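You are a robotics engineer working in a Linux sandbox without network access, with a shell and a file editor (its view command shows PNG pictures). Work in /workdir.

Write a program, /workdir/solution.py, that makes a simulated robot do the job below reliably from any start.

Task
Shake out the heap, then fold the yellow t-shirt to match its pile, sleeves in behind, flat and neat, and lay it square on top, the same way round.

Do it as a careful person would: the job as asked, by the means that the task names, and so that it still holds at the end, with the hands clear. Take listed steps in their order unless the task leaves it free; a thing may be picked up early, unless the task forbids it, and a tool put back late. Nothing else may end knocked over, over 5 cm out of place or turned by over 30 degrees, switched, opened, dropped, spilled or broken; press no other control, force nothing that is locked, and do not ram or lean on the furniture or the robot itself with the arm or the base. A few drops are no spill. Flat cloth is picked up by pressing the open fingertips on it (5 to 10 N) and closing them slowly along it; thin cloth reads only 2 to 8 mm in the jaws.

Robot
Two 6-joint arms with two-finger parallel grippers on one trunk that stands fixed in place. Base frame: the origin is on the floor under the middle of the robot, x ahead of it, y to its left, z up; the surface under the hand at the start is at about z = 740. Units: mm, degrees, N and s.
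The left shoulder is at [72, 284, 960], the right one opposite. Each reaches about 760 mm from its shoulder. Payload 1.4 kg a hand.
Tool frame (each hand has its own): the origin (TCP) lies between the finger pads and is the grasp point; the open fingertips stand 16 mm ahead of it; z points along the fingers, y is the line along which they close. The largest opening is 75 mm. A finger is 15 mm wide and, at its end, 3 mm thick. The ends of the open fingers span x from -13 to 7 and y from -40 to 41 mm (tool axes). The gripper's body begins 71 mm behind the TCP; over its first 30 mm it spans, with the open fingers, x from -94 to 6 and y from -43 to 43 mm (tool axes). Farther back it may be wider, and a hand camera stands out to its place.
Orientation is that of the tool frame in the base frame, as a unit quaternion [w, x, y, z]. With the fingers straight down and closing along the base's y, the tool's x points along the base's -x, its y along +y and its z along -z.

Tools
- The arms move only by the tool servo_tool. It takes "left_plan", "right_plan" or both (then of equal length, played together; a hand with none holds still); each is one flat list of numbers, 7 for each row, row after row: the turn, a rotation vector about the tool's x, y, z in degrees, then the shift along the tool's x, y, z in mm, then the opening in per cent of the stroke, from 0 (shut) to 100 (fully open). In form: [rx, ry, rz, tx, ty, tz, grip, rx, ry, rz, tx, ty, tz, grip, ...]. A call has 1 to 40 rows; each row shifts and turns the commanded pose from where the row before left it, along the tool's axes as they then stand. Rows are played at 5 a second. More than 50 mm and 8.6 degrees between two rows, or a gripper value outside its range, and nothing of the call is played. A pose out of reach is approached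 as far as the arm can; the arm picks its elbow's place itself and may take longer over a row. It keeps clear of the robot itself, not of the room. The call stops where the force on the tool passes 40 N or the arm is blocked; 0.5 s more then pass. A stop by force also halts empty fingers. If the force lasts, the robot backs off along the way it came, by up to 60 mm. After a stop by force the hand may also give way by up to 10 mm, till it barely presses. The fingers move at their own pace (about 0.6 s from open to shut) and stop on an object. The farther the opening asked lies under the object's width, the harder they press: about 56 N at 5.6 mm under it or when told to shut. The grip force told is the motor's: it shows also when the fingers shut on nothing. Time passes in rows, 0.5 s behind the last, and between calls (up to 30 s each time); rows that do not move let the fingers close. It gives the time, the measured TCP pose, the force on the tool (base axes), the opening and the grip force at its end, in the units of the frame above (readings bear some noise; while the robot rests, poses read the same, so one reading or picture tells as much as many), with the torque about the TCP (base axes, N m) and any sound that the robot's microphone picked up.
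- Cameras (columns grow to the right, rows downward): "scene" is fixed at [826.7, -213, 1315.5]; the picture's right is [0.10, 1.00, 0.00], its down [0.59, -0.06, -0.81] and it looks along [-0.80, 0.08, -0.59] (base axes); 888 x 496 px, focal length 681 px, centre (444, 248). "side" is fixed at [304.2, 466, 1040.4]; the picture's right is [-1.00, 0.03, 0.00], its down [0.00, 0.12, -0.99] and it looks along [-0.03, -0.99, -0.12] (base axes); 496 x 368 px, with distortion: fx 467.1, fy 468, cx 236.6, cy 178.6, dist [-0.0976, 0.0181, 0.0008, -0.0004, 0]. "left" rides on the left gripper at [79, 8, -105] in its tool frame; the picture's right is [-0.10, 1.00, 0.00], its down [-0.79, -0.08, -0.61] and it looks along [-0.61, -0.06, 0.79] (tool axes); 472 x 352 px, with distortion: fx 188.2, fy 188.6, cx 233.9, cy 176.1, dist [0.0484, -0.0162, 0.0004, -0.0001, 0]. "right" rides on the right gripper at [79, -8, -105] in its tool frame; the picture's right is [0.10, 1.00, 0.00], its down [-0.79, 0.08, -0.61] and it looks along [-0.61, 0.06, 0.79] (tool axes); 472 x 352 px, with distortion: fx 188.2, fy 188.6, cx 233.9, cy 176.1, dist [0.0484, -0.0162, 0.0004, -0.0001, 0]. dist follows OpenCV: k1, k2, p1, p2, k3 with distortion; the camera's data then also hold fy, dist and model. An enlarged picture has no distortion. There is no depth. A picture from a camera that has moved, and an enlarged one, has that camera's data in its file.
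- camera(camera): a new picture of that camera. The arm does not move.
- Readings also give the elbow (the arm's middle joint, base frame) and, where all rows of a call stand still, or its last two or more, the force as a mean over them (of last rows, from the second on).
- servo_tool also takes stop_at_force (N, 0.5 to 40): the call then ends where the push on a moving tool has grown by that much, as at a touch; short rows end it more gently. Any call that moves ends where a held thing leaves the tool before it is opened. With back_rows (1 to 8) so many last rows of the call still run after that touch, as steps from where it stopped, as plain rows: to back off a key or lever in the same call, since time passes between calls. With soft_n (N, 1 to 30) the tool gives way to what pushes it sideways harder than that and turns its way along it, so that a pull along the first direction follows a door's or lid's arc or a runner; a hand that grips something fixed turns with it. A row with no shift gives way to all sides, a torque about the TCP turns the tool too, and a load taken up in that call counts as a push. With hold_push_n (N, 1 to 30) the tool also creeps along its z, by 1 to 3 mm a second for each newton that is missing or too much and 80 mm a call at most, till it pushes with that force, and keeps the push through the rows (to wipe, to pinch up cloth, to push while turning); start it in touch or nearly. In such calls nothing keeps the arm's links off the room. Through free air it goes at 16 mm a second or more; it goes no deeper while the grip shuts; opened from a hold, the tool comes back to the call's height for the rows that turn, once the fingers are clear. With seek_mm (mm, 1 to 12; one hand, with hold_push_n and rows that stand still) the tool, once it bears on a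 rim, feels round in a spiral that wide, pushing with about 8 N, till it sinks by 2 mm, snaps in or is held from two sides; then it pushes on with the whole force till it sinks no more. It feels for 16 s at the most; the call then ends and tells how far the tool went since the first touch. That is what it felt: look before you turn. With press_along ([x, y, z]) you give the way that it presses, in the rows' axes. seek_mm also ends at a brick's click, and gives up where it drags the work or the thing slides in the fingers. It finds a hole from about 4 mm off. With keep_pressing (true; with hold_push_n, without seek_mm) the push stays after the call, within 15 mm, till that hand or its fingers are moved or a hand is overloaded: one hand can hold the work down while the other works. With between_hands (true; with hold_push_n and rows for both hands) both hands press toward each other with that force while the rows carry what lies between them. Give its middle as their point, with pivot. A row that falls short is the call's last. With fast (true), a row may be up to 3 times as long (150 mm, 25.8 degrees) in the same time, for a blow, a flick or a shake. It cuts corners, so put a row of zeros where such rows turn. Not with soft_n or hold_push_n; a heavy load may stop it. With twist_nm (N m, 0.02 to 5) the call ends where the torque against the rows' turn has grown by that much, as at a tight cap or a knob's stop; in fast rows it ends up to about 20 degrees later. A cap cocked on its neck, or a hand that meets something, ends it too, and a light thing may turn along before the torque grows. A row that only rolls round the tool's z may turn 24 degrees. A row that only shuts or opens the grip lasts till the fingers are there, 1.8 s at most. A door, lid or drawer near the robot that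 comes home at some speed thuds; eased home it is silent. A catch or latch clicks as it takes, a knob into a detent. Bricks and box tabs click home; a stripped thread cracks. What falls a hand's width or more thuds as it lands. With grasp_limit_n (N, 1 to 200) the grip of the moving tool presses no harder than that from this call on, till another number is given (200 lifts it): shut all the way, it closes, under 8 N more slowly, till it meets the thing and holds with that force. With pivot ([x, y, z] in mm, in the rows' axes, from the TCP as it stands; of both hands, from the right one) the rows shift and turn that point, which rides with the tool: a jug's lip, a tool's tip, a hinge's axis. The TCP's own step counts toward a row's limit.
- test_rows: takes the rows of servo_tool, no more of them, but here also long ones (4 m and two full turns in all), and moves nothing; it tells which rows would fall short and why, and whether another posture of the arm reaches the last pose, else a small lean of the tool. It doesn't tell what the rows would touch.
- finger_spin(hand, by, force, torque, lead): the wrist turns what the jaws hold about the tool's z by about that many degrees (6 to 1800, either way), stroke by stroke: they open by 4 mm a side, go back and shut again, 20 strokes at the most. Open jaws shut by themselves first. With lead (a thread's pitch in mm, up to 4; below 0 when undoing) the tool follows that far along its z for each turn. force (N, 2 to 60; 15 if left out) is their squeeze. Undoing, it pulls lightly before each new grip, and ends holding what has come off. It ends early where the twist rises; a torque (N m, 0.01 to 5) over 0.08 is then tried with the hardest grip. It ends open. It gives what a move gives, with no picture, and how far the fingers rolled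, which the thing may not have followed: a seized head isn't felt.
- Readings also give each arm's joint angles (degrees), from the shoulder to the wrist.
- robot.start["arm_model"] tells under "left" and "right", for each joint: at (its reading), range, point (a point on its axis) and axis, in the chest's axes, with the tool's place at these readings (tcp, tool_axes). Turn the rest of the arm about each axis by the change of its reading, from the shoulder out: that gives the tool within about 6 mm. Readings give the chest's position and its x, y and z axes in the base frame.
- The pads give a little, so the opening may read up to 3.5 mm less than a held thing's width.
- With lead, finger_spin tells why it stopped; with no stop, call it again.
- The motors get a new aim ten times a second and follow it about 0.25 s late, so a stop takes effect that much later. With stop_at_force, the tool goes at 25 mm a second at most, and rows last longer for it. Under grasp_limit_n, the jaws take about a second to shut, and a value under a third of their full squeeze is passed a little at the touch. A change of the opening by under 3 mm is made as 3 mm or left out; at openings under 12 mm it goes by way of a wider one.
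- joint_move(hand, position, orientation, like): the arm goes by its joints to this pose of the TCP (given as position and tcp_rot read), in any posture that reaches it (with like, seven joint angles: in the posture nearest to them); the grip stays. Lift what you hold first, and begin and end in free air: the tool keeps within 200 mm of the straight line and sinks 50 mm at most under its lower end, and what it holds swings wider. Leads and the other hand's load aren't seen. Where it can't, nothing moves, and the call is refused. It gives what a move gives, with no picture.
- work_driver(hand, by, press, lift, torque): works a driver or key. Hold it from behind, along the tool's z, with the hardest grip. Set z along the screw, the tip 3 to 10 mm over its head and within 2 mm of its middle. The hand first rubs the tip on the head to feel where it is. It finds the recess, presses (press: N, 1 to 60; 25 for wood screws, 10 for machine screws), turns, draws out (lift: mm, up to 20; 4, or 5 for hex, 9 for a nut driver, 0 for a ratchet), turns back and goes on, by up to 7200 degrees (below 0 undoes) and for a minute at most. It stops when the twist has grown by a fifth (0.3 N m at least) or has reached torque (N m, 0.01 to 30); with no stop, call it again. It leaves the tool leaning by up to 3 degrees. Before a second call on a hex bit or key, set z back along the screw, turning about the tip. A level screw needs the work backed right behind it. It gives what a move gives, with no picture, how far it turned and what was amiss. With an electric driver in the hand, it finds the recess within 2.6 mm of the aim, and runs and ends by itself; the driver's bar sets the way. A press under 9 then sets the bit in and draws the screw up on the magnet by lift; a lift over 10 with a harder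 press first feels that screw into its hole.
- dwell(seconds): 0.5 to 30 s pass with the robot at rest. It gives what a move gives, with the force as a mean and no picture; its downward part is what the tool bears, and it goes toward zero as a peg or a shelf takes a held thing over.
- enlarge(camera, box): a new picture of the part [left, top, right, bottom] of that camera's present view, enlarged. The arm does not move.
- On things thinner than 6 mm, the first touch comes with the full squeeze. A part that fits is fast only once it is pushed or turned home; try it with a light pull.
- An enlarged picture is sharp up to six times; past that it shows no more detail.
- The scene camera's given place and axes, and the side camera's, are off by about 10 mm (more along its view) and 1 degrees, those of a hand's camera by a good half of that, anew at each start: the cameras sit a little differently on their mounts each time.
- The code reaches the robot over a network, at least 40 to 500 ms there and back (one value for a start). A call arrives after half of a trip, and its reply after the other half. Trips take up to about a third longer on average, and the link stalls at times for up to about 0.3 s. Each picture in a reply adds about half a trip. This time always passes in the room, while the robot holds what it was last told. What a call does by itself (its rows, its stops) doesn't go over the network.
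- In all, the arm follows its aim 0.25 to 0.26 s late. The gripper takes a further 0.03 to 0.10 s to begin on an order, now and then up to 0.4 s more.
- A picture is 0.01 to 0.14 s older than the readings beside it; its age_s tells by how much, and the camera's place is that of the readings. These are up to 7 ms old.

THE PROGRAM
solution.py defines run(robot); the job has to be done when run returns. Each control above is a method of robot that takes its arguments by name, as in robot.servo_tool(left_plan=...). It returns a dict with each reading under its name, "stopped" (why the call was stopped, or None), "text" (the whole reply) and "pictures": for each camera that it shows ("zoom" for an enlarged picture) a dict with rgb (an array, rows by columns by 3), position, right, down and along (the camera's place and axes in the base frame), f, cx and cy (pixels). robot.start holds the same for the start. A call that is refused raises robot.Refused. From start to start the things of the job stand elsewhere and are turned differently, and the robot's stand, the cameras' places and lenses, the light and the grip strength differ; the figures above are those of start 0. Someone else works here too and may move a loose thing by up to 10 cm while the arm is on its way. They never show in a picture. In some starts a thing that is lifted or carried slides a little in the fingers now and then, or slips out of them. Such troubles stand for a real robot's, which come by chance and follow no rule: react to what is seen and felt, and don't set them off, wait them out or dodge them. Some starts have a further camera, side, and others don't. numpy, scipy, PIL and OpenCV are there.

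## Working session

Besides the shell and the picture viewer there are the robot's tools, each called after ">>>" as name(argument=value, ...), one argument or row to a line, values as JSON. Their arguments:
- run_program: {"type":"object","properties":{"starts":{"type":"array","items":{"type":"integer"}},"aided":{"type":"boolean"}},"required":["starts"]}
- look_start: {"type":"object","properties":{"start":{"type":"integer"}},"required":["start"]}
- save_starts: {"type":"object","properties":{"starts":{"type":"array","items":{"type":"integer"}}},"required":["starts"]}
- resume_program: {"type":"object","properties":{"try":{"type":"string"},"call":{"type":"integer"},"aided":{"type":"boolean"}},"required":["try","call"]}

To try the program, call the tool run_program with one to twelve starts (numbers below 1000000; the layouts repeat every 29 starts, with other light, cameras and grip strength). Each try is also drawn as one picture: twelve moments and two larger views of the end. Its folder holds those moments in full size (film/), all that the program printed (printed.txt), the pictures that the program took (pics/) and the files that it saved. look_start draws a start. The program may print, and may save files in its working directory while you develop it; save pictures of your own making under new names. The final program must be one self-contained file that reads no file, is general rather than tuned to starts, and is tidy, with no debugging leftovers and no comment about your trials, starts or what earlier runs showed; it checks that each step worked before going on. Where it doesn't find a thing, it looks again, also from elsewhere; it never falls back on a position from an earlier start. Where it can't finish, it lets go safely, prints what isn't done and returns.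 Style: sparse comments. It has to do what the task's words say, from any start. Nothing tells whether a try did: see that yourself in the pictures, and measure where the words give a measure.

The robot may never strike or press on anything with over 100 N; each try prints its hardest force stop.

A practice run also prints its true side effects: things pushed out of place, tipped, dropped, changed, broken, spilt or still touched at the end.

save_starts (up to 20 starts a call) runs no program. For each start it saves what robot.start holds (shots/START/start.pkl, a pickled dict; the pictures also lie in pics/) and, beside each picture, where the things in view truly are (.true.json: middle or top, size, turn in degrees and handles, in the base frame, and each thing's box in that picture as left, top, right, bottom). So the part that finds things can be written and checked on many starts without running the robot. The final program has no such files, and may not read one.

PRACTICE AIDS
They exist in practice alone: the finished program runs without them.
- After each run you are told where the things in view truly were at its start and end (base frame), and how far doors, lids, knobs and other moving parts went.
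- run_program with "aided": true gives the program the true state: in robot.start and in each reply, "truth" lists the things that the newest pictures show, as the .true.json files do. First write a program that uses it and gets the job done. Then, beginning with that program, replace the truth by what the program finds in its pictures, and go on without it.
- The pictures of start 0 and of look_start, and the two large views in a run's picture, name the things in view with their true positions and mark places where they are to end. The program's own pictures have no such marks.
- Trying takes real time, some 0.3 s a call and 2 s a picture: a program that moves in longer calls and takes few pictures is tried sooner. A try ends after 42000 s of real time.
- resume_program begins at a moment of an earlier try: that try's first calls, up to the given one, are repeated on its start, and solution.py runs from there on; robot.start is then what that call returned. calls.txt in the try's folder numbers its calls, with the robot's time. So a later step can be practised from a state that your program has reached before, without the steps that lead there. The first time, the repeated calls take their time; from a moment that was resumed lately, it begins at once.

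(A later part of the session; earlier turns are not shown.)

```bash
cd /workdir/dev; cat p_geo.py p_rig.py
```

```text
import copy
import itertools
import re
from collections import namedtuple
from contextlib import suppress

import cv2
import numpy as np
from scipy import ndimage
from scipy.optimize import least_squares, minimize
from scipy.spatial.distance import cdist
from scipy.spatial.transform import Rotation

TABLE = 740.0
X, Y, UP = np.eye(3)
BASE = {"left": np.array([60.0, 300.0, 960.0]), "right": np.array([60.0, -300.0, 960.0])}
UPPER, FORE, ELBOW_KINK = 264.0, 252.2, 13.76
LINKS = np.array([[0, 0, UPPER], [-60.0, 0, 245.0], [0, 0, 74.0]])
# A hand's position is the point between its fingertips; all offsets are in tool axes.
TCP_TO_TIP = np.array([-3.0, 0.0, 16.0])
WRIST_TO_TIP = np.array([41.0, 0.0, 182.4])
FINGERTIPS = np.array([[7.3, -40.0, 0.0], [7.3, 40.0, 0.0]])


class Failed(Exception):
    pass


class Stopped(Failed):
    pass


class OutOfReach(Failed):
    pass


# ---------------------------------------------------------------- geometry

def unit(v):
    v = np.asarray(v, float)
    return v / (np.linalg.norm(v) + 1e-12)


def rot(axis, deg):
    if np.ndim(deg):
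        return turned(np.outer(deg, unit(axis)))
    return cv2.Rodrigues(unit(axis) * np.radians(deg))[0]


def rotvec(R):
    return np.degrees(Rotation.from_matrix(R).as_rotvec())


def turned(deg):
    return Rotation.from_rotvec(np.radians(deg)).as_matrix()


def heading(v):
    return np.degrees(np.arctan2(v[1], v[0]))


def toward(deg):
    return np.array([np.cos(np.radians(deg)), np.sin(np.radians(deg))])


def wrap(deg, period=360.0):
    return (deg + period / 2) % period - period / 2


def left_of(v):
    return np.array([-v[1], v[0]])


def at(xy, height=0.0):
    return np.array([xy[0], xy[1], TABLE + height])


def radial(hand, p):
    return heading(np.asarray(p[:2]) - BASE[hand][:2])


def axes_of(hand, p, stance):
    """Tool axes for a stance: (lean outward from straight down, lean sideways, roll)."""
    lean, side, roll = stance
    return rot(UP, radial(hand, p)) @ rot(Y, 180 - lean) @ rot(X, -side) @ rot(UP, roll)


def stance_of(hand, p, R):
    M = rot(UP, -radial(hand, p)) @ R
    lean = np.degrees(np.arctan2(M[0, 2], -M[2, 2]))
    return np.array([lean, np.degrees(np.arcsin(np.clip(M[1, 2], -1, 1))), np.degrees(np.arctan2(M[1, 0], M[1, 1]))])


def forward(hand, q):
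    R = rot(UP, q[0])
    p = BASE[hand] + R @ [20.0, 0, 0]
    for angle, link in zip(q[1:4], LINKS):
        R = R @ rot(Y, angle)
        p = p + R @ link
    R = R @ rot(X, -q[4]) @ rot(UP, q[5])
    return p + R @ WRIST_TO_TIP, R


def inverse(hand, p, R):
    """Joint angles for a pose (or many), and by how many mm the arm could still stretch."""
    wx, wy, wz = (p - R @ WRIST_TO_TIP - BASE[hand]).T
    base = np.arctan2(wy, wx)
    x, y, up = np.moveaxis(R, (-2, -1), (0, 1))
    out, across = x * np.cos(base) + y * np.sin(base), y * np.cos(base) - x * np.sin(base)
    pitch = np.arctan2(out[2], up[2]) % (2 * np.pi)
    r = np.hypot(wx, wy) - 20 - 74 * np.sin(pitch)
    h = wz - 74 * np.cos(pitch)
    d = np.hypot(r, h)
    bend = np.arccos(np.clip((d * d - UPPER ** 2 - FORE ** 2) / (2 * UPPER * FORE), -1, 1))
    shoulder = np.arctan2(r, h) - np.arctan2(FORE * np.sin(bend), UPPER + FORE * np.cos(bend))
    elbow = bend + np.radians(ELBOW_KINK)
    unrolled = out * np.cos(pitch) - up * np.sin(pitch)
    wrist = pitch - shoulder - elbow, np.arcsin(np.clip(across[2], -1, 1)), np.arctan2(-unrolled[1], unrolled[0])
    return np.degrees([base, shoulder, elbow, *wrist]), UPPER + FORE - d


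def slack(hand, p, R):
    """Margin to the nearest limit of reach or of a joint; negative when out of reach."""
    q, spare = inverse(hand, p, R)
    return np.min([0.7 * spare, 118 - q[1], q[1] + 55, 155 - q[2], 88 - abs(q[3]), 88 - abs(q[4]), 116 - abs(q[5])], axis=0)


# ---------------------------------------------------------------- cameras

def orthonormal(M):
    u, _, vt = np.linalg.svd(M)
    return u @ vt


def nominal_mount(hand):
    s = 1.0 if hand == "left" else -1.0
    axes = np.array([[-0.0995 * s, 0.995, 0.0], [-0.787, -0.079 * s, -0.612], [-0.609, -0.061 * s, 0.791]])
    return np.array([82.0, 7.5 * s, -121.0]), orthonormal(axes.T)


class View:
    def __init__(self, picture, hand):
        self.hand = hand
        self.rgb = np.ascontiguousarray(picture["rgb"])
        self.K = np.array([[picture["f"], 0, picture["cx"]], [0, picture.get("fy", picture["f"]), picture["cy"]], [0, 0, 1.0]])
        self.dist = np.zeros(5) if picture.get("dist") is None else np.asarray(picture["dist"], float)
        self.p = np.asarray(picture["position"], float)
        self.R = orthonormal(np.column_stack([picture["right"], picture["down"], picture["along"]]))
        place, axes = nominal_mount(hand)
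        tool = self.R @ axes.T
        self.q = inverse(hand, self.p - tool @ place, tool)[0]

    def project(self, points):
        c = (np.asarray(points, float) - self.p) @ self.R
        z = np.maximum(c[..., 2], 1e-6)
        x, y = c[..., 0] / z, c[..., 1] / z
        r2 = x * x + y * y
        k1, k2, p1, p2 = self.dist[:4]
        s = 1 + k1 * r2 + k2 * r2 * r2
        u = self.K[0, 0] * (x * s + 2 * p1 * x * y + p2 * (r2 + 2 * x * x)) + self.K[0, 2]
        v = self.K[1, 1] * (y * s + p1 * (r2 + 2 * y * y) + 2 * p2 * x * y) + self.K[1, 2]
        return np.where((r2 < 2.6)[..., None], np.stack([u, v], -1), -1000.0)

    def bearings(self, pixels):
        xy = cv2.undistortPoints(np.asarray(pixels, float).reshape(-1, 1, 2), self.K, self.dist).reshape(-1, 2)
        b = np.column_stack([xy, np.ones(len(xy))])
        return b / np.linalg.norm(b, axis=1, keepdims=True)

    def on_plane(self, pixels, height=0.0):
        rays = self.bearings(pixels) @ self.R.T if len(pixels) else np.zeros((0, 3))
        return self.p[:2] + rays[:, :2] * ((TABLE + height - self.p[2]) / np.minimum(rays[:, 2:], -1e-3))


class Calibration:
    """Joint offsets, sag under gravity and the camera's seat, found from the hand's own pictures."""

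    SPREAD = np.r_[1.5, 0.03, 0.8, 1.8, 1.5, 3.5, [7.0] * 3, [0.4] * 3, 0.02, [0.15] * 3]
    MEAN = np.r_[np.zeros(14), 0.6, -0.55]

    def __init__(self, hand):
        self.hand = hand
        self.x = self.MEAN.copy()
        self.clear = self.colour = None

    def error(self, q):
        s, e, w, yaw = np.radians(q[1:5])
        hand = np.sin(s + e + w) * np.cos(yaw)
        fore = np.sin(s + e - 0.24) + 0.4 * hand
        load = np.array([np.sin(s) + 0.7 * fore, fore, hand, -np.cos(s + e + w) * np.sin(yaw)])
        return self.x[:6] + np.r_[0.0, self.x[12:] * load, 0.0]

    def true_pose(self, p, R):
        q = inverse(self.hand, p, R)[0]
        return forward(self.hand, q + self.error(q))

    def read_pose(self, p, R):
        q = inverse(self.hand, p, R)[0]
        return forward(self.hand, q - self.error(q))

    def mount(self):
        place, axes = nominal_mount(self.hand)
        return place + self.x[6:9], turned(self.x[9:12]) @ axes

    def correct(self, view):
        p, R = forward(self.hand, view.q + self.error(view.q))
        place, axes = self.mount()
        view.p, view.R, view.clear, view.colour = p + R @ place, R @ axes, self.clear, self.colour
        return view


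def calibrate(cals, views):
    """Fits both arms at once so that their pictures agree; the right arm's base defines the frame."""
    tips = {}
    for hand, cal in cals.items():
        own = [v for v in views if v.hand == hand]
        gripper = gripper_mask(own)
        cal.clear = ndimage.binary_erosion(~gripper, iterations=4)
        cal.colour = table_colour(own, cal.clear)
        tips[hand] = own[0].bearings(fingertips(gripper))
    i, j, a, b = matches(views, cals)

    def residuals(x):
        rest = [x[len(x) // 2] * 50]
        for (hand, cal), part in zip(cals.items(), np.split(x, 2)):
            cal.x = part
            place, axes = cal.mount()
            rest += [*np.cross(FINGERTIPS - place, tips[hand] @ axes.T).ravel() * 3, *(part - cal.MEAN) / cal.SPREAD * 3]
        for v in views:
            cals[v.hand].correct(v)
        P, R = np.array([v.p for v in views]), np.array([v.R for v in views])
        ra, rb = np.einsum("nij,nj->ni", R[i], a), np.einsum("nij,nj->ni", R[j], b)
        na, nb = np.cross(P[i] - P[j], ra), np.cross(P[i] - P[j], rb)
        return 190 * np.sum(na * rb, 1) / np.sqrt(np.sum(na * na + nb * nb, 1) + 1), rest

    x = np.tile(Calibration.MEAN, 2)
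    for scale in (4.0, 1.5, 0.7):
        def robust(x):
            off, rest = residuals(x)
            return np.r_[np.sign(off) * scale * np.sqrt(np.log1p((off / scale) ** 2)), rest]
        x = least_squares(robust, x, x_scale=np.tile(Calibration.SPREAD, 2), max_nfev=8).x
    return np.percentile(np.abs(residuals(x)[0]), 40)


def gripper_mask(views):
    """The hand's own parts: what is dark in all the views and joins the lower edge, but not the upper third."""
    light = np.percentile([cv2.GaussianBlur(v.rgb, (3, 3), 0).max(2) for v in views], 85, axis=0)
    h, w = light.shape
    own, room = np.percentile(light[-h // 4:, w // 3:-w // 3], 35), np.percentile(light[:h // 3], 30)
    for share in (0.48, 0.4, 0.32, 0.24, 0.16):
        labels, _ = ndimage.label(light < own + share * (room - own))
        mask = ndimage.binary_fill_holes(labels == np.bincount(labels[-h // 5:, w // 3:-w // 3].ravel())[1:].argmax() + 1)
        if not mask[:h // 3].any():
            apart = np.abs(np.diff(fingertips(mask), axis=0))[0]
            if 0.42 < apart[0] / views[0].K[0, 0] < 0.75 and 0.03 < apart[1] / apart[0] < 0.15:
                return mask
    raise Failed("a hand camera does not show its fingers")


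def fingertips(gripper):
    top = np.where(gripper.any(0), gripper.argmax(0), len(gripper))
    middle = int(np.mean(np.nonzero(top < top.min() + 60)))
    tips = []
    for side in (np.arange(middle), np.arange(middle, len(top))):
        row = top[side].min()
        tips.append([side[top[side] <= row + 2].mean(), row - 1.0])
    return np.array(tips)


def matches(views, cals):
    sift = cv2.SIFT_create(1200, contrastThreshold=0.008)
    found = []
    for v in views:
        points, d = sift.detectAndCompute(cv2.cvtColor(v.rgb, cv2.COLOR_RGB2GRAY), cals[v.hand].clear.astype(np.uint8))
        found.append((v.bearings(np.array([k.pt for k in points]) - 0.25), np.sqrt(d / d.sum(1, keepdims=True))))
    pairs = []
    for i, (bi, di) in enumerate(found):
        for j, (bj, dj) in enumerate(found[:i]):
            m = np.array([(a.queryIdx, a.trainIdx) for a, b in cv2.BFMatcher().knnMatch(di, dj, k=2) if a.distance < 0.78 * b.distance])
            if len(m) < 12:
                continue
            a, b = bi[m[:, 0]], bj[m[:, 1]]
            _, good = cv2.findEssentialMat(a[:, :2] / a[:, 2:], b[:, :2] / b[:, 2:], np.eye(3), cv2.RANSAC, 0.999, 1 / 190)
            if good is not None and good.sum() >= 10:
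                keep = np.nonzero(good.ravel())[0]
                keep = keep[::1 + len(keep) // 50]
                pairs += [(i, j, a[k], b[k]) for k in keep]
    if len(pairs) < 100:
        raise Failed("too few landmarks to calibrate the hand camera")
    return [np.array(column) for column in zip(*pairs)]


# ---------------------------------------------------------------- moving

BULK = np.array([[82.0, 0, -121], [9, -30, -87], [9, 30, -87], [-80, -30, -90], [-80, 30, -90]])
LEANS = np.array([1.5 * k * sign for k in range(70) for sign in (1, -1)])
CLEARANCE, BEAM = 125.0, 175.0


def reachable(hand, p, R, front=None):
    """Whether the arm takes these poses with its camera and body clear of the table and of the beam that bears the arms."""
    parts = np.asarray(p)[..., None, :] + BULK @ np.swapaxes(R, -1, -2)
    clear = parts[..., 2] > min(TABLE, np.min(p[..., 2])) + 18
    if front is not None:
        clear |= parts[..., :2] @ front[:2] < front[2] - 35
    clear &= (parts[..., 0] > BEAM) | (parts[..., 2] > 930)
    return (slack(hand, p, R) >= 3) & clear.all(-1)


def lean_for(hand, p, stance, front):
    """The stance, leaning as nearly as it does, in which the arm reaches p; None if there is none."""
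    side, roll = np.clip(stance[1:], [-75, -108], [75, 108])
    leans = np.clip(stance[0] + LEANS, -50, 100)
    good = reachable(hand, p, axes_of(hand, p, (leans, side, roll)), front)
    return np.array([leans[good.argmax()], side, roll]) if good.any() else None


def within_reach(hand, p, stance, front):
    """The nearest pose that the arm reaches: first by leaning the tool, then by falling short."""
    p = np.array(p, float)
    for _ in range(80):
        found = lean_for(hand, p, stance, front)
        if found is not None:
            return p, found
        out = p - BASE[hand]
        p = p + 4 * (X if p[0] < BEAM + 40 else unit(out) * np.sign(400 - np.linalg.norm(out)))
    raise Failed("a pose lies out of reach")


def skeleton(hand, p, R):
    q = inverse(hand, p, R)[0]
    M = rot(UP, q[0])
    joints = [BASE[hand] - 70 * UP, BASE[hand] + 20 * M[:, 0]]
    for angle, link in zip(q[1:4], LINKS):
        M = M @ rot(Y, angle)
        joints.append(joints[-1] + M @ link)
    joints = np.array(joints + [p + R @ part for part in ([-41, 0, -106], [3, 0, -46], [-41, 0, -106], [58, 0, -121])])
    return np.linspace(joints[:-1], joints[1:], 8).reshape(-1, 3)


def gap(poses):
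    return cdist(*(skeleton(h, *poses[h]) for h in BASE)).min()


def polar(hand, head, radius, z):
    return np.r_[BASE[hand][:2] + radius * toward(head), z]


class Rig:
    def __init__(self, robot):
        self.robot, self.last = robot, robot.start
        self.cal = {h: Calibration(h) for h in BASE}
        self.front = None
        self.command = {h: self.reading(h) for h in BASE}
        self.grip = {h: min(100.0, robot.start[h + "_opening"] / 0.75) for h in BASE}

    def reading(self, hand):
        w, x, y, z = self.last[hand + "_tcp_rot"]
        R = Rotation.from_quat([x, y, z, w]).as_matrix()
        return self.last[hand + "_position"] + R @ TCP_TO_TIP, R

    def position(self, hand):
        return self.cal[hand].true_pose(*self.reading(hand))[0]

    def target(self, hand):
        p, R = self.cal[hand].true_pose(*self.command[hand])
        return p, stance_of(hand, p, R)

    def lag(self, hand):
        return self.position(hand) - self.target(hand)[0]

    def force(self, hand):
        return np.array(self.last[hand + "_ft_force"], float)

    def opening(self, hand):
        return self.last[hand + "_opening"]

    def plan(self, paths, speed, turn):
        """Pose and grip of each hand, step by step. A path's points are (position, stance, grip); None keeps the one before."""
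        now, steps = {h: np.r_[(*self.target(h), self.grip[h])] for h in paths}, []
        for points in zip(*paths.values()):
            ends = {}
            for h, (p, stance, grip, *_) in zip(paths, points):
                p, stance = within_reach(h, now[h][:3] if p is None else p, now[h][3:6] if stance is None else stance, self.front)
                ends[h] = np.r_[p, stance, now[h][6] if grip is None else grip]
            count = max([1, *points[0][3:]] + [np.linalg.norm((ends[h] - now[h])[:3]) / speed for h in paths]
                        + [(np.linalg.norm((ends[h] - now[h])[3:6])) / turn for h in paths])
            for k in np.linspace(0, 1, int(np.ceil(count - 0.05)) + 1)[1:]:
                steps.append({})
                for h in paths:
                    state = now[h] + k * (ends[h] - now[h])
                    p, stance = within_reach(h, state[:3], state[3:6], self.front)
                    steps[-1][h] = self.cal[h].read_pose(p, axes_of(h, p, stance)), state[6]
                if gap({**self.command, **{h: pose for h, (pose, _) in steps[-1].items()}}) < min(CLEARANCE, gap(self.command) - 5):
                    raise Stopped("the arms would come too close")
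            now = ends
        return steps

    def rows(self, steps):
        """The steps split as finely as the robot asks, and the servo rows for as many as one call takes."""
        now, fine, rows = dict(self.command), [], {h: [] for h in steps[0]}
        for step in steps:
            moves = {h: (p - now[h][0], rotvec(now[h][1].T @ R)) for h, ((p, R), _) in step.items()}
            parts = 1 + int(np.max(np.linalg.norm(list(moves.values()), axis=2) / [140, 25]))
            for _ in range(parts):
                for h, move in moves.items():
                    (p, R), (shift, spin) = now[h], np.divide(move, parts)
                    rows[h].append([*spin, *(R.T @ shift + TCP_TO_TIP - turned(spin) @ TCP_TO_TIP), step[h][1]])
                    now[h] = p + shift, R @ turned(spin)
                fine.append({h: (now[h], step[h][1]) for h in step})
        return fine, {h + "_plan": np.ravel(r[:40]).tolist() for h, r in rows.items()}

    def possible(self, **paths):
        try:
            return "fall short" not in self.robot.test_rows(**self.rows(self.plan(paths, 110.0, 24.0))[1])["text"]
        except (Failed, self.robot.Refused):
            return False

    def go(self, speed=60.0, turn=12.0, guard=None, **paths):
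        """Moves one or both hands; raises Stopped if the motion is cut short."""
        steps = self.plan(paths, speed, turn)
        while steps:
            steps, plans = self.rows(steps)
            rows = np.reshape(list(plans.values()), (-1, 7))
            fast = np.linalg.norm(rows[:, :3], axis=1).max() > 8.5 or np.linalg.norm(rows[:, 3:6], axis=1).max() > 49
            self.last = self.robot.servo_tool(fast=bool(fast), **plans, **({"stop_at_force": guard} if guard else {}))
            short = re.search(r"as far as the arm can: row (\d+).*short by ([\d.]+) mm", self.last["text"])
            done = min(int(short.group(1)) if short else 40, len(steps))
            for h, (pose, grip) in steps[done - 1].items():
                self.command[h], self.grip[h] = pose, grip
            if self.last["stopped"]:
                for h in paths:
                    self.command[h], self.grip[h] = self.reading(h), 0.0 if self.opening(h) < 12 else min(100.0, self.opening(h) / 0.75)
                raise Stopped(self.last["stopped"])
            for h in re.findall(r"(left|right) hand out of reach", self.last["text"]):
                self.settle(h)
            if short and float(short.group(2)) > 20:
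                raise Stopped("a pose was out of reach")
            steps = steps[done:]

    def settle(self, hand):
        """Commands the pose in which the hand stands, since after a row that fell short the command is not known."""
        self.command[hand] = self.reading(hand)
        with suppress(self.robot.Refused):
            self.last = self.robot.joint_move(hand=hand, position=self.last[hand + "_position"], orientation=self.last[hand + "_tcp_rot"],
                                              like=self.last[hand + "_joint angles"])

    def view(self, hand):
        return self.cal[hand].correct(View(self.robot.camera(camera=hand)["pictures"][hand], hand))

    def look(self, hand, p, stance):
        self.go(**{hand: [(p, stance, 100), (None, None, None)]})
        return self.view(hand)

    def park(self, hand):
        self.go(**{hand: [(PARKED[hand], (10, 0, 0), 100)]})

    def calibrate(self):
        self.park("left")
        views = [self.look("right", polar("right", *pose[:3]), pose[3:]) for pose in SURVEY["right"]]
        self.park("right")
        views += [self.look("left", polar("left", *pose[:3]), pose[3:]) for pose in SURVEY["left"]]
        self.park("left")
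        self.fit = calibrate(self.cal, views)
        return views


PARKED = {"left": np.array([330.0, 200.0, 985.0]), "right": np.array([280.0, -400.0, 995.0])}
# heading, radius, height; lean, side lean, roll
SURVEY = {
    "right": [(-30, 230, 985, 0, 0, 0), (-25, 330, 995, 5, 15, -50), (-22, 465, 955, 10, 20, -95), (-8, 545, 935, 25, 0, -60),
              (5, 570, 965, 35, -15, 0), (22, 485, 985, 22, -15, 50), (25, 365, 995, 10, -25, 95), (10, 265, 1025, 10, 0, 45),
              (0, 310, 1125, 32, 0, 0), (15, 175, 965, 15, 20, -20), (-15, 205, 925, 10, -20, 25), (0, 325, 925, -15, 0, 0)],
    "left": [(-45, 385, 985, 15, 0, 0), (-42, 525, 965, 25, -20, 60), (-48, 590, 965, 35, -10, 100), (-55, 610, 950, 40, 10, 10),
             (-62, 550, 975, 28, 20, -50), (-62, 445, 1035, 25, 10, -95), (-55, 410, 1115, 38, -15, -20), (-52, 485, 895, 15, 0, 25)],
}
```

```bash
cd /workdir/dev; cat p_see.py p_hands.py
```

```text
# ---------------------------------------------------------------- seeing

CELL = 2.0
ORIGIN = np.array([-40.0, -880.0])
GRID = ORIGIN + CELL * np.stack(np.meshgrid(np.arange(540), np.arange(560), indexing="ij"), -1)


def chroma(rgb):
    logs = np.log(cv2.GaussianBlur(rgb.astype(np.float32), (0, 0), 0.8) + 4)
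    return logs[..., :2] - logs[..., 1:]


def table_colour(views, clear):
    tints = np.vstack([chroma(v.rgb)[clear][::7] for v in views])
    colour = np.median(tints[tints[:, 0] < np.percentile(tints[:, 0], 20)], axis=0)
    for _ in range(4):
        colour = tints[np.linalg.norm(tints - colour, axis=1) < 0.06].mean(0)
    return colour


def classes(view):
    """Per pixel, from 0 to 1: yellow cloth, bare table, red print, blue print."""
    a, b = np.moveaxis(chroma(view.rgb) - view.colour, -1, 0)
    soft = lambda x: np.clip(0.5 + x / 0.08, 0, 1)
    yellow = soft(np.minimum.reduce([a - 0.19, b - 0.05, 0.32 + 0.6 * b - a]))
    table = soft(np.minimum(0.15 - a, b + 0.12))
    return np.dstack([yellow, table, soft(a - 0.62 - 0.7 * np.maximum(b, 0)), soft(np.minimum(-0.27 - b, 0.45 - a))]).astype(np.float32)


def disc(mm):
    size = 2 * int(mm / CELL) + 1
    return cv2.getStructuringElement(cv2.MORPH_ELLIPSE, (size, size))


def grown(mask, mm):
    return (cv2.dilate if mm > 0 else cv2.erode)(mask.astype(np.uint8), disc(abs(mm))) > 0


def pieces(mask, least=1500.0):
    labels, count = ndimage.label(mask)
    areas = np.bincount(labels.ravel())[1:] * CELL ** 2
    return [labels == k + 1 for k in np.argsort(-areas) if areas[k] >= least]


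def sample(field, points):
    cells = np.moveaxis((np.asarray(points, float) - ORIGIN) / CELL, -1, 0)
    return ndimage.map_coordinates(field.astype(np.float32), cells.reshape(2, -1), order=1, mode="nearest").reshape(cells.shape[1:])


def outline(mask):
    contours, _ = cv2.findContours(mask.astype(np.uint8), cv2.RETR_EXTERNAL, cv2.CHAIN_APPROX_NONE)
    return ORIGIN + CELL * max(contours, key=len)[:, 0, ::-1]


def inside(polygon):
    cells = ((np.asarray(polygon) - ORIGIN) / CELL)[:, ::-1]
    return cv2.fillPoly(np.zeros(GRID.shape[:2], np.uint8), [np.round(cells * 8).astype(np.int32)], 1, shift=3) > 0


class TopView:
    """The views drawn onto a level plane. Cloth is what no good view sees as bare table."""

    def __init__(self, views, height=3.0):
        plane = np.dstack([GRID, np.full(GRID.shape[:2], TABLE + height)]).astype(np.float32)
        layers, steep = [], []
        for v in views:
            u, w = np.moveaxis(v.project(plane).astype(np.float32), -1, 0)
            layers.append(cv2.remap(np.dstack([classes(v), v.rgb]), u, w, cv2.INTER_LINEAR))
            ray = plane - v.p
            span = np.linalg.norm(ray, axis=-1)
            steep.append(cv2.remap(v.clear.astype(np.uint8), u, w, cv2.INTER_NEAREST) * (ray[..., 2] / span) ** 2 * 400 / span)
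        layers, steep = np.array(layers), np.array(steep, np.float32)
        weight = (steep / (steep.max(0) + 1e-6)) ** 8
        blend = np.einsum("vij,vijc->ijc", weight, layers) / (weight.sum(0)[..., None] + 1e-6)
        self.quality = steep.max(0)
        self.rgb = blend[..., 4:]
        good = steep > 0.3 * self.quality
        self.table = np.max(layers[..., 1] * good, axis=0) > 0.5
        self.surely_table = np.sum((layers[..., 1] > 0.5) * good, axis=0) > 0.8 * good.sum(0)
        self.yellow, self.red, self.blue = (blend[..., k] > 0.5 for k in (0, 2, 3))
        body = grown(grown((self.yellow | self.blue | self.red) & ~self.table, -3), 3)
        self.cloth = ndimage.binary_fill_holes(grown(grown(body, 6), -6)) & ~self.table


def patch(view, xy, reach, height):
    """The square of a level plane around xy as a view shows it (1 for cloth, -1 for table, else 0), and its points."""
    points = ORIGIN + CELL * (np.stack(np.mgrid[-reach:reach + 1, -reach:reach + 1], -1) + np.round((xy - ORIGIN) / CELL))
    u, w = np.moveaxis(view.project(np.dstack([points, np.full(points.shape[:2], TABLE + height)])).astype(np.float32), -1, 0)
    kinds = classes(view)
    lit = view.rgb.max(2) > 0.25 * np.percentile(view.rgb, 90)
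    return cv2.remap((kinds[..., 0] - kinds[..., 1]) * lit, u, w, cv2.INTER_LINEAR), points


def best_shift(score, cost):
    search = len(score) // 2
    shifts = CELL * np.stack(np.mgrid[-search:search + 1, -search:search + 1], -1)
    best = np.unravel_index(np.argmax(score - (shifts ** 2).sum(-1) * cost), score.shape)
    return shifts[best], score[best]


def misplacement(view, mask, xy, height=3.0):
    """How far the cloth near xy, as a close view shows it, lies from where it was mapped, and how well the two then agree."""
    seen, points = patch(view, xy, 39, height)
    seen = seen[11:-11, 11:-11]
    shift, score = best_shift(cv2.matchTemplate(2 * sample(mask, points) - 1, seen, cv2.TM_CCORR) / (np.abs(seen).sum() + 50), 1e-4)
    return -shift, score


def align(views, mask):
    """Shifts a row of views so that each shows the edges of the flat cloth where its neighbour does."""
    layers, shifts = [], [np.zeros(2)]
    for v in views:
        seen, points = patch(v, GRID[mask].mean(0), 150, 3)
        layers.append(seen * (np.linalg.norm(points - v.p[:2], axis=-1) < v.p[2] - TABLE))
    near = sample(grown(mask, 24), points)
    for first, second in zip(layers, layers[1:]):
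        weight = near * abs(second) * grown(grown(abs(first) > 0.5, 8), -28)
        score = -cv2.matchTemplate(first, second[10:-10, 10:-10], cv2.TM_SQDIFF, mask=weight[10:-10, 10:-10])
        shifts.append(shifts[-1] + best_shift(score, 0.4)[0])
    for v, shift in zip(views, shifts - np.mean(shifts, axis=0)):
        v.p = v.p + np.r_[shift, 0]


def to_rim(mask, xy, way):
    steps = np.arange(0, 100, 1.0)
    return steps[np.r_[sample(mask, xy + np.outer(steps[:-1], way)) < 0.5, True].argmax()]


def from_rim(mask, xy, way, depth):
    return xy + way * (to_rim(mask, xy, way) - depth)


def extreme(points, direction, depth=23.0):
    """The middle of the cloth that lies farthest along a direction."""
    reach = points @ unit(direction)
    tip = points[reach.argmax()]
    return points[(reach > reach.max() - depth) & (np.linalg.norm(points - tip, axis=1) < 100)].mean(0)


def distances(mask):
    """Signed distance to the mask's edge, positive outside."""
    inner, outer = (cv2.distanceTransform(m.astype(np.uint8), cv2.DIST_L2, 5) for m in (mask, ~mask))
    return CELL * np.where(mask, 0.5 - inner, outer - 0.5)


# Half the outline of a flat t-shirt: across from its middle, and down from beside the neck.
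HALF = np.array([(0, 15), (30, 12), (48, 0), (125, 38), (230, 100), (176, 168), (145, 152), (145, 390), (0, 390)], float)
EDGES = ("neck", "neck", "shoulder", "sleeve", "sleeve", "sleeve", "side", "hem")
HEM = HALF[7]
TRACE = [(name, sign, p * [sign, 1]) for sign in (1, -1) for name, a, b in zip(EDGES, HALF, HALF[1:])
         for p in np.linspace(a, b, int(np.linalg.norm(b - a) / 12) + 1, endpoint=False)]
PART, SIDE, POINTS = (np.array(column) for column in zip(*TRACE))


class Shape:
    """A flat t-shirt's place on the table."""

    def __init__(self, neck, down):
        self.neck, self.down, self.across = np.asarray(neck, float), unit(down), left_of(unit(down))

    def place(self, points):
        return self.neck + np.asarray(points, float) @ [self.across, self.down]

    def local(self, points):
        return (points - self.neck) @ np.transpose([self.across, self.down])

    def misfit(self, points):
        return np.minimum(np.abs(self.off[points]), 20).sum() / max(1, points.sum())

    def area(self):
        return inside(self.place(np.vstack([HALF, HALF[::-1] * [-1, 1]])))


def fit_shirt(mask, axis):
    """The flat t-shirt, lying roughly along that heading, whose outline follows the mask best."""
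    field, middle = distances(mask), np.array([0.0, 190.0])
    weight = np.where(PART == "sleeve", 0.5, 1.0)
    centres = GRID[mask].mean(0) + np.mgrid[-72:73:12, -72:73:12].reshape(2, -1).T

    def cost(centres, angle, limit):
        shape = Shape((0, 0), toward(angle))
        off = np.abs(sample(field, centres[:, None] + shape.place(POINTS - middle)))
        return np.minimum(off, limit) @ weight / weight.sum()

    angles = axis + np.r_[-36:37:6, 144:217:6]
    coarse = np.array([cost(centres, angle, 30) for angle in angles])
    starts = np.argsort(coarse.min(1))[:6]
    best = min((minimize(lambda x: cost(x[None, :2], x[2], 20)[0], x, method="Nelder-Mead",
                         options=dict(initial_simplex=x + np.vstack([np.zeros(3), np.diag([6, 6, 3])]), xatol=0.3, fatol=0.02))
                for x in (np.r_[centres[coarse[k].argmin()], angles[k]] for k in starts)), key=lambda r: r.fun)
    shape = Shape(best.x[:2] - toward(best.x[2]) * middle[1], toward(best.x[2]))
    shape.off = sample(field, shape.place(POINTS))
    return shape


def refit(shape, mask, sides):
    """The shape followed by its neck, its hem and the sides that still lie open."""
    field, points = distances(mask), POINTS[(abs(POINTS[:, 0]) < 66) | np.isin(SIDE, sides)]
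    weight = np.where(points[:, 1] < 20, 4, 1)
    moved = lambda x: Shape(shape.neck + x[:2], toward(heading(shape.down) + x[2]))
    best = minimize(lambda x: np.minimum(np.abs(sample(field, moved(x).place(points))), 20) @ weight / weight.sum(), np.zeros(3), method="Nelder-Mead",
                    options=dict(initial_simplex=np.vstack([np.zeros(3), np.diag([8, 8, 3])]), xatol=0.3, fatol=0.02))
    return moved(best.x)


def front_edge(surface):
    """The table's edge that faces the robot, as a unit normal into the table and its distance."""
    rim = outline(surface)
    best = 0
    for angle in np.arange(-80, 80, 0.5):
        into = toward(angle)
        facing = rim[(sample(surface, rim + 25 * into) > 0.5) & (sample(surface, rim - 25 * into) < 0.5)]
        counts = np.convolve(np.histogram(facing @ into, np.arange(150, 600, 2))[0], np.ones(4), "same")
        if counts.max() > best:
            best, points = counts.max(), facing[np.abs(facing @ into - 150 - 2 * counts.argmax()) < 6]
    normal = np.linalg.svd(points - points.mean(0), full_matrices=False)[2][1]
    normal *= np.sign(normal @ points[0])
    return np.r_[normal, np.mean(points @ normal)]


class Box:
    """A folded shirt's outline: its middle, the way its collar points, its width and its length."""

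    def __init__(self, mask, collar):
        rim = outline(mask)
        angle = cv2.minAreaRect(rim.astype(np.float32))[2]
        self.collar = toward(heading(collar) + wrap(angle - heading(collar), 90))
        self.across = left_of(self.collar)
        low, high = np.percentile(rim @ np.transpose([self.across, self.collar]), [6, 94], axis=0)
        self.middle = (low + high) / 2 @ [self.across, self.collar]
        self.size = high - low
        self.fill = mask.sum() * CELL ** 2 / np.prod(self.size)

    def place(self, across, along):
        return self.middle + across * self.across + along * self.collar

    def moved(self, middle, turn):
        box = copy.copy(self)
        box.middle, box.collar = middle, toward(heading(self.collar) + turn)
        box.across = left_of(box.collar)
        return box

    def turn_to(self, other):
        return wrap(heading(other.collar) - heading(self.collar))

    def between(self, other, k):
        return self.moved(self.middle + k * (other.middle - self.middle), k * self.turn_to(other))


def nearest(masks, xy):
    if not masks:
        raise Failed("no yellow cloth is to be seen")
    return min(masks, key=lambda m: np.linalg.norm(GRID[m].mean(0) - xy))


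def measure(views, near, height, collar=None):
    """The outline of a flat stack of cloth: what covers both the table and the plane of its top."""
    low, top = TopView(views, 0.2 * height), TopView(views, 0.8 * height)
    mask = nearest(pieces(grown(grown(low.cloth & top.cloth, -8), 8), 12000), near)
    red, blue = (GRID[layer & mask] for layer in (top.red, top.blue))
    if collar is None:
        if min(len(red), len(blue)) < 30:
            raise Failed("the print on the pile is not to be seen")
        collar = left_of(np.linalg.svd(blue - blue.mean(0), full_matrices=False)[2][0])
        collar *= np.sign(collar @ (red.mean(0) - blue.mean(0)))
    box = Box(mask, collar)
    box.mask, box.red = mask, red
    return box


# ---------------------------------------------------------------- handling cloth

def tool_axes(closing, tilt=(0.0, 0.0)):
    """Fingers down and closing along a heading, then tilted by a horizontal vector of degrees."""
    return turned(np.r_[-left_of(tilt), 0]) @ rot(UP, closing - 90) @ rot(Y, 180)


Grip = namedtuple("Grip", "xy normal scoop tolerance turn", defaults=(0, 30.0, 0.0))
Bite = namedtuple("Bite", "p R opening shift scoop")


class Hands(Rig):
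    shift, level = {}, 40.0

    def level_poses(self, hand, p, closings):
        """Poses at p with both fingertips level, for each closing heading and tilt, and how awkward each one is."""
        closing, tilt = (a.ravel() for a in np.meshgrid(closings, np.arange(-64, 65, 4.0), indexing="ij"))
        R = rot(UP, closing - 90) @ rot(Y, 180 - tilt)
        p = p + np.outer(7.5 * np.abs(np.sin(np.radians(tilt))), UP)
        roll = inverse(hand, p, R)[0][5]
        good = reachable(hand, p, R, self.front) & (slack(hand, p - 20 * UP, R) > 3) & (slack(hand, p + 50 * UP, R) > 3) & (abs(roll) < 104)
        cost = (tilt / 35) ** 2 + (roll / 200) ** 2 + (np.maximum(BEAM + 70 - (p + R @ BULK[0])[:, 0], 0) / 30) ** 2
        return p, R, closing, roll, np.where(good, cost, np.inf)

    def pinch_poses(self, hand, grip):
        """Level poses that close along the grip's normal or near it and leave room to turn: their cost, the arm's shape and the pose."""
        p, R, closing, roll, cost = self.level_poses(hand, at(grip.xy), heading(grip.normal) + np.arange(0, 360, 7.5))
        cost += (wrap(closing - heading(grip.normal), 180) / grip.tolerance) ** 2 + (np.maximum(abs(roll - grip.turn) - 105, 0) / 30) ** 2
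        return [(cost[k], skeleton(hand, p[k], R[k]), (p[k], R[k])) for k in np.argsort(cost)[:min(200, np.isfinite(cost).sum())]]

    def choose_poses(self, grips):
        options = itertools.product(*(self.pinch_poses(h, grip) for h, grip in grips.items()))
        for option in sorted(options, key=lambda poses: sum(pose[0] for pose in poses)):
            _, arms, poses = zip(*option)
            if len(arms) == 1 or cdist(*arms).min() > CLEARANCE + 22:
                return dict(zip(grips, poses))
        raise OutOfReach("the cloth lies out of reach")

    def bite(self, p, R, normal, scoop, deeper):
        """How to close on the cloth. The inner fingertip stays and pins it; in a scoop the outer one starts on the table beyond its edge."""
        way = R[:2, 1] * np.sign(R[:2, 1] @ normal + 1e-6)
        if not scoop:
            return Bite(p - np.r_[normal * deeper, 0], R, 26.0, -way * 11 * min(1.0, 2 * way @ normal), False)
        rims = [min(54, to_rim(grown(self.mask, 4), p[:2], side * way)) for side in (1, -1)]
        if sum(rims) <= 60:
            return Bite(p + np.r_[way * (rims[0] - rims[1]) / 2 - normal * deeper, 0], R, sum(rims) + 10, np.zeros(2), True)
        way, outer, inner = way * np.sign(rims[1] - rims[0] + 1), min(*rims, 32) + 4 - deeper, scoop + deeper
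        tilted = rot(np.r_[left_of(way), 0], 8 - deeper / 2) @ R
        return Bite(p + np.r_[way * (outer - inner) / 2, 3], tilted, outer + inner, -way * (outer + inner - 5) / 2, True)

    def approach(self, poses, grips, above):
        paths = {}
        for h, (p, stance) in poses.items():
            now = self.target(h)[0]
            paths[h] = [(np.r_[now[:2], max(now[2], p[2] + 90)], None, None), (p + 90 * UP, stance, grips[h]), (p + above * UP, None, None)]
        self.go(speed=75, turn=16, **paths)

    def aim(self, hand, p, height):
        """The command that brings the hovering hand over p, by its own camera and its tracking error."""
        shift, agreement = misplacement(self.view(hand), self.mask, p[:2], height)
        lag, self.shift[hand] = self.lag(hand), shift
        self.note("aim", hand, shift, agreement, lag)
        if agreement < 0.6:
            raise Failed("the cloth is not where it was seen")
        return p + np.r_[shift - lag[:2], 0]

    def depth(self, hand, p, extra):
        """How far below a surface the hand is commanded so as to press on it: the arm is softer the farther it reaches."""
        return np.interp(np.linalg.norm((p - BASE[hand])[:2]), [220, 350, 700], [4, 9 + extra, 24 + extra])

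    def pressing(self, hand, p, depth):
        """The command that presses at p; a stretched arm would slide outward."""
        out = (p - BASE[hand])[:2]
        return p - np.r_[unit(out) * min(19, depth * np.interp(np.linalg.norm(out), [420, 560, 700], [0.1, 0.5, 0.62])), depth]

    def press(self, points, extra=0.0):
        """Sets the fingertips down until the soft arm gives way, and tells how deep each hand is then commanded."""
        depth = {h: self.depth(h, p, extra) for h, p in points.items()}
        paths = {h: [(p + 8 * UP, None, None), (self.pressing(h, p, depth[h]), None, None, 3)] for h, p in points.items()}
        for _ in range(4):
            self.go(speed=18, **paths)
            short = [h for h in points if self.lag(h)[2] < 11 and self.force(h)[2] < 12]
            if not short:
                break
            depth.update({h: 1.2 * depth[h] + 4 for h in short})
            paths = {h: [(self.pressing(h, p, depth[h]), None, None, 2)] for h, p in points.items()}
        return depth

    def pinch(self, **grips):
        """Takes the cloth at its edge; a hand that misses bites deeper, and at last with both fingertips on it."""
        chosen, empty = self.choose_poses(grips), list(grips)
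        for deeper in (0, 7, 12):
            self.close_on({h: self.bite(*chosen[h], unit(grips[h].normal), grips[h].scoop * (deeper < 10), deeper) for h in empty})
            empty = [h for h in grips if self.opening(h) < 1.5]
            if not empty:
                return
        raise Failed("the fingers did not catch the cloth")

    def close_on(self, bites):
        width = {h: b.opening / 0.75 for h, b in bites.items()}
        meet = {h: np.r_[b.shift, 0] for h, b in bites.items()}
        self.approach({h: (b.p, stance_of(h, b.p, b.R)) for h, b in bites.items()}, width, 34)
        points = {h: self.aim(h, b.p, 8 if b.scoop else 3) for h, b in bites.items()}
        depth = self.press(points, 3)
        self.note("pressed", *points)
        lead = {h: b.scoop * abs(left_of((b.p - BASE[h])[:2]) @ unit(b.shift) / 600) ** 2 for h, b in bites.items()}
        steps = ((0.35, 0.6, 0), (0.7, 1, 2), (1, 0.8, 0), (1, 0.3, 3))
        self.go(**{h: [(self.pressing(h, p + meet[h] * (k + ahead * lead[h]), depth[h] + sink), None, width[h] * max(0, 1 - 1.2 * k))
                       for k, ahead, sink in steps] for h, p in points.items()})
        self.note("closed", *points)
        self.go(**{h: [(p + meet[h] + 12 * UP, None, 0)] for h, p in points.items()})
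        self.note("pinched", *points)

    def holding(self, *hands):
        return all(self.opening(h) > 0.6 for h in hands)

    def tilted(self, hand, p, tilt, turn=0.0):
        """The stance at p that keeps the present closing heading, turned, and tilts the fingers."""
        return stance_of(hand, p, tool_axes(self.closing(hand) + turn, tilt))

    def let_go(self, width=36, **away):
        """Opens a little and draws the fingers off, each hand its given way, and up."""
        steps = ((2, 0, 0.6), (6, 0, 1), (20, 4, 1), (32, 20, 1), (40, 70, 1))
        self.go(**{h: [(self.target(h)[0] + np.r_[way * a, b], None, width * c) for a, b, c in steps] for h, way in away.items()})

    def closing(self, hand):
        R = axes_of(hand, *self.target(hand))
        upright = turned(np.degrees(np.arccos(-R[2, 2])) * unit(np.cross(R[:, 2], -UP))) @ R
        return heading(upright[:2, 1])

    def upright(self, hand, p, closing, most=20):
        """A stance with the fingers down; the left hand leans away from the right arm when it comes near."""
        stance = stance_of(hand, p, tool_axes(closing))
        if hand == "right":
            return stance
        return 30, np.interp(p[:2] @ self.along, [-40, 100], [-25, 0]), np.clip(stance[2], -30, most)

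    def pair(self, points, turn):
        """Poses for both hands close together, leaning apart as far as they must."""
        inward = unit((points["left"] - points["right"])[:2])
        for lean in range(0, 40, 4):
            stances = {"left": np.add(self.upright("left", points["left"], self.closing("left") + turn, 100), (lean, 0, 0)),
                       "right": self.tilted("right", points["right"], inward * lean, turn)}
            poses = {h: within_reach(h, points[h], stances[h], self.front) for h in BASE}
            if gap({h: (p, axes_of(h, p, stance)) for h, (p, stance) in poses.items()}) > CLEARANCE + 16:
                break
        return {h: (*pose, None) for h, pose in poses.items()}

    def take_line(self):
        """Notes how far apart the hands hold the cloth and how they stand to the line between them."""
        line = (self.position("right") - self.position("left"))[:2]
        self.apart = np.linalg.norm(line)
        self.twist = {h: self.closing(h) - heading(line) for h in BASE}

    def line(self, middle, height, across):
        """Both hands holding the cloth along across, which points from the left hand to the right."""
        points = {h: at(middle + side * across * self.apart / 2, height) for h, side in zip(BASE, (-1, 1))}
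        return {h: (p, self.upright(h, p, heading(across) + self.twist[h]), None) for h, p in points.items()}

    def both(self, rows):
        return {h: [row[h] for row in rows] for h in BASE}

    def stretch(self, middle, height, across, step):
        """Draws the hands apart until the cloth holds them back."""
        while self.apart < 520:
            self.apart += step
            self.go(**self.both([self.line(middle, height, across)]))
            span = np.linalg.norm(self.position("left") - self.position("right"))
            self.note("stretch", self.apart, span)
            if np.linalg.norm(self.target("left")[0] - self.target("right")[0]) > span + 16 or not self.holding(*BASE):
                self.apart = span + 2
                break

    def clear_left(self):
        p = self.target("left")[0]
        self.go(speed=90, turn=18, left=[(0.5 * (p + PARKED["left"]) + 30 * UP, (25, 0, 0), None), (PARKED["left"], (10, 0, 0), 100)])

    def turn_over(self, outward, goal, arch, floor=13):
        """Carries the edge in the right hand over to goal in an arch, turning the hand as the cloth turns."""
        start = self.position("right")[:2]
        turn = np.clip(-2 * wrap(self.closing("right") - heading(outward), 180), -60, 60)
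        height = arch * np.linalg.norm(goal - start) / 2
        points = [at(start + (goal - start) * (1 - np.cos(a)) / 2, floor + max(0, height - floor + 3) * np.sin(a)) for a in np.radians([40, 70, 100, 130, 160, 180])]
        self.go(speed=35, turn=14, right=[(p, self.tilted("right", p, outward * 40 * k, turn * k), None) for p, k in zip(points, (0.1, 0.3, 0.55, 0.8, 1, 1))])
        self.note("folded", "right")
        self.let_go(right=-outward)

    def slide(self, start, goal, closing, turn, height=4.0, extra=3.0):
        """Presses the open fingertips on cloth and slides it over the table, turning it."""
        closings = np.arange(0, 360, 5.0)
        steps = [self.level_poses("right", at(start + (goal - start) * k, height), closings + turn * k) for k in np.linspace(0, 1, 7)]
        costs = np.array([cost.reshape(len(closings), -1) for *_, cost in steps])
        rolls = np.take_along_axis(np.array([step[3] for step in steps]).reshape(costs.shape), costs.argmin(2)[..., None], 2)[..., 0]
        totals = costs.min(2).sum(0) + (wrap(closings - closing, 180) / 15) ** 2 + np.where(np.abs(np.diff(rolls, axis=0)).max(0) > 90, np.inf, 0)
        if np.isinf(totals.min()):
            raise OutOfReach("the cloth cannot be slid that far")
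        picks = totals.argmin() * costs.shape[2] + costs[:, totals.argmin()].argmin(1)
        poses = [(p[k], stance_of("right", p[k], R[k])) for (p, R, *_), k in zip(steps, picks)]
        self.approach({"right": poses[0]}, {"right": 100}, 30)
        lag = self.lag("right") * [1, 1, 0]
        depth = self.press({"right": poses[0][0] - lag}, extra)["right"]
        self.note("pressed", "right")
        depths = depth * np.array([self.depth("right", p, extra) for p, _ in poses]) / self.depth("right", poses[0][0], extra)
        self.go(speed=22, turn=8, right=[(self.pressing("right", p, d), stance, None) for (p, stance), d in zip(poses[1:], depths[1:])])
        self.go(right=[(self.target("right")[0] + np.r_[goal - self.position("right")[:2], 0], None, None)])
        self.note("slid", "right")
        self.go(right=[(at(goal, height + 15), None, None), (at(goal, height + 90), None, None)])

    def rise(self, *hands):
        low = [h for h in hands if self.target(h)[0][2] < TABLE + 110]
        if low:
            self.go(**{h: [(at(self.target(h)[0], 150), None, None)] for h in low})

    def draw(self, start, goal):
        """Draws the pile by the flat of a finger, pressing hard enough for all its shirts to come along, and feels its height."""
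        out = start - BASE["right"][:2]
        p, way = at(start - unit(out) * np.clip(np.linalg.norm(out) - 705, 5, 50), self.level), np.r_[goal - start, 0]
        self.rise("right")
        self.go(right=[(p + 80 * UP, (58, 0, 90), 0), (p + 20 * UP, None, None)])
        self.press({"right": p}, 34)
        self.note("on pile", "right")
        end = self.position("right") + way + 6 * UP
        self.go(speed=16, right=[(self.target("right")[0] + way, None, None)])
        self.go(speed=16, right=[(self.target("right")[0] + (end - self.position("right")) * [1, 1, 0], None, None)])
        self.note("drawn", "right")
        self.go(right=[(end + 12 * UP, None, None), (end + 110 * UP, (30, 0, 45), 100)])
        self.level = end[2] - TABLE

    def shunt(self, points):
        """Pushes along the table with the shut fingertips, through points with the way they face, and backs off."""
        roll = np.copysign(90, np.mean([wrap(heading(facing) - radial("right", xy)) for xy, facing in points]))

        def pose(xy, facing, short, height):
            reach = np.linalg.norm(xy - BASE["right"][:2])
            side = np.interp(reach, [520, 680], [26, 3]) * np.sin(np.radians(heading(facing) - radial("right", xy)))
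            return at(xy - short * facing, height), (np.interp(reach, [450, 700], [32, 58]), side, roll), 0

        self.rise("right")
        self.go(right=[pose(*points[0], 50, 130), pose(*points[0], 42, 36)])
        self.go(speed=16, right=[pose(*points[0], 38, 10), pose(*points[0], 26, 8)])
        self.note("behind", "right")
        points = [(xy - self.lag("right")[:2], facing) for xy, facing in points]
        with suppress(Stopped):
            self.go(speed=14, turn=5, guard=14, right=[pose(*point, 0, 7) for point in points])
        self.note("pushed", "right")
        end = min(points, key=lambda point: np.linalg.norm(point[0] - self.position("right")[:2]))[1]
        self.go(right=[pose(self.target("right")[0][:2], end, *back) for back in ((30, 12), (60, 60), (80, 150))])

    def survey(self, xy, near=-190, far=170):
        """Views from above of the table around xy."""
        head, radius = radial("right", xy), np.linalg.norm(xy - BASE["right"][:2])
        radii = np.clip(np.linspace(radius + near + 30, radius + far - 110, 3 if far - near > 300 else 2), 220, 500)
        self.rise("right")
        return [self.look("right", polar("right", head, r, 1000), (0, 0, 0)) for r in radii]

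    def inspect(self, xy):
        """Two views of a small thing, from its left and from its right."""
        distance = np.linalg.norm(xy - BASE["right"][:2])
        radius, spread = np.clip(distance - 70, 240, 510), np.degrees(85 / distance)
        lean = np.interp(distance, [580, 760], [0, 22])
        self.rise("right")
        return [self.look("right", polar("right", radial("right", xy) + side * spread, radius, 1000), (lean, 0, 0)) for side in (-1, 1)]

    def note(self, *what):
        pass
```

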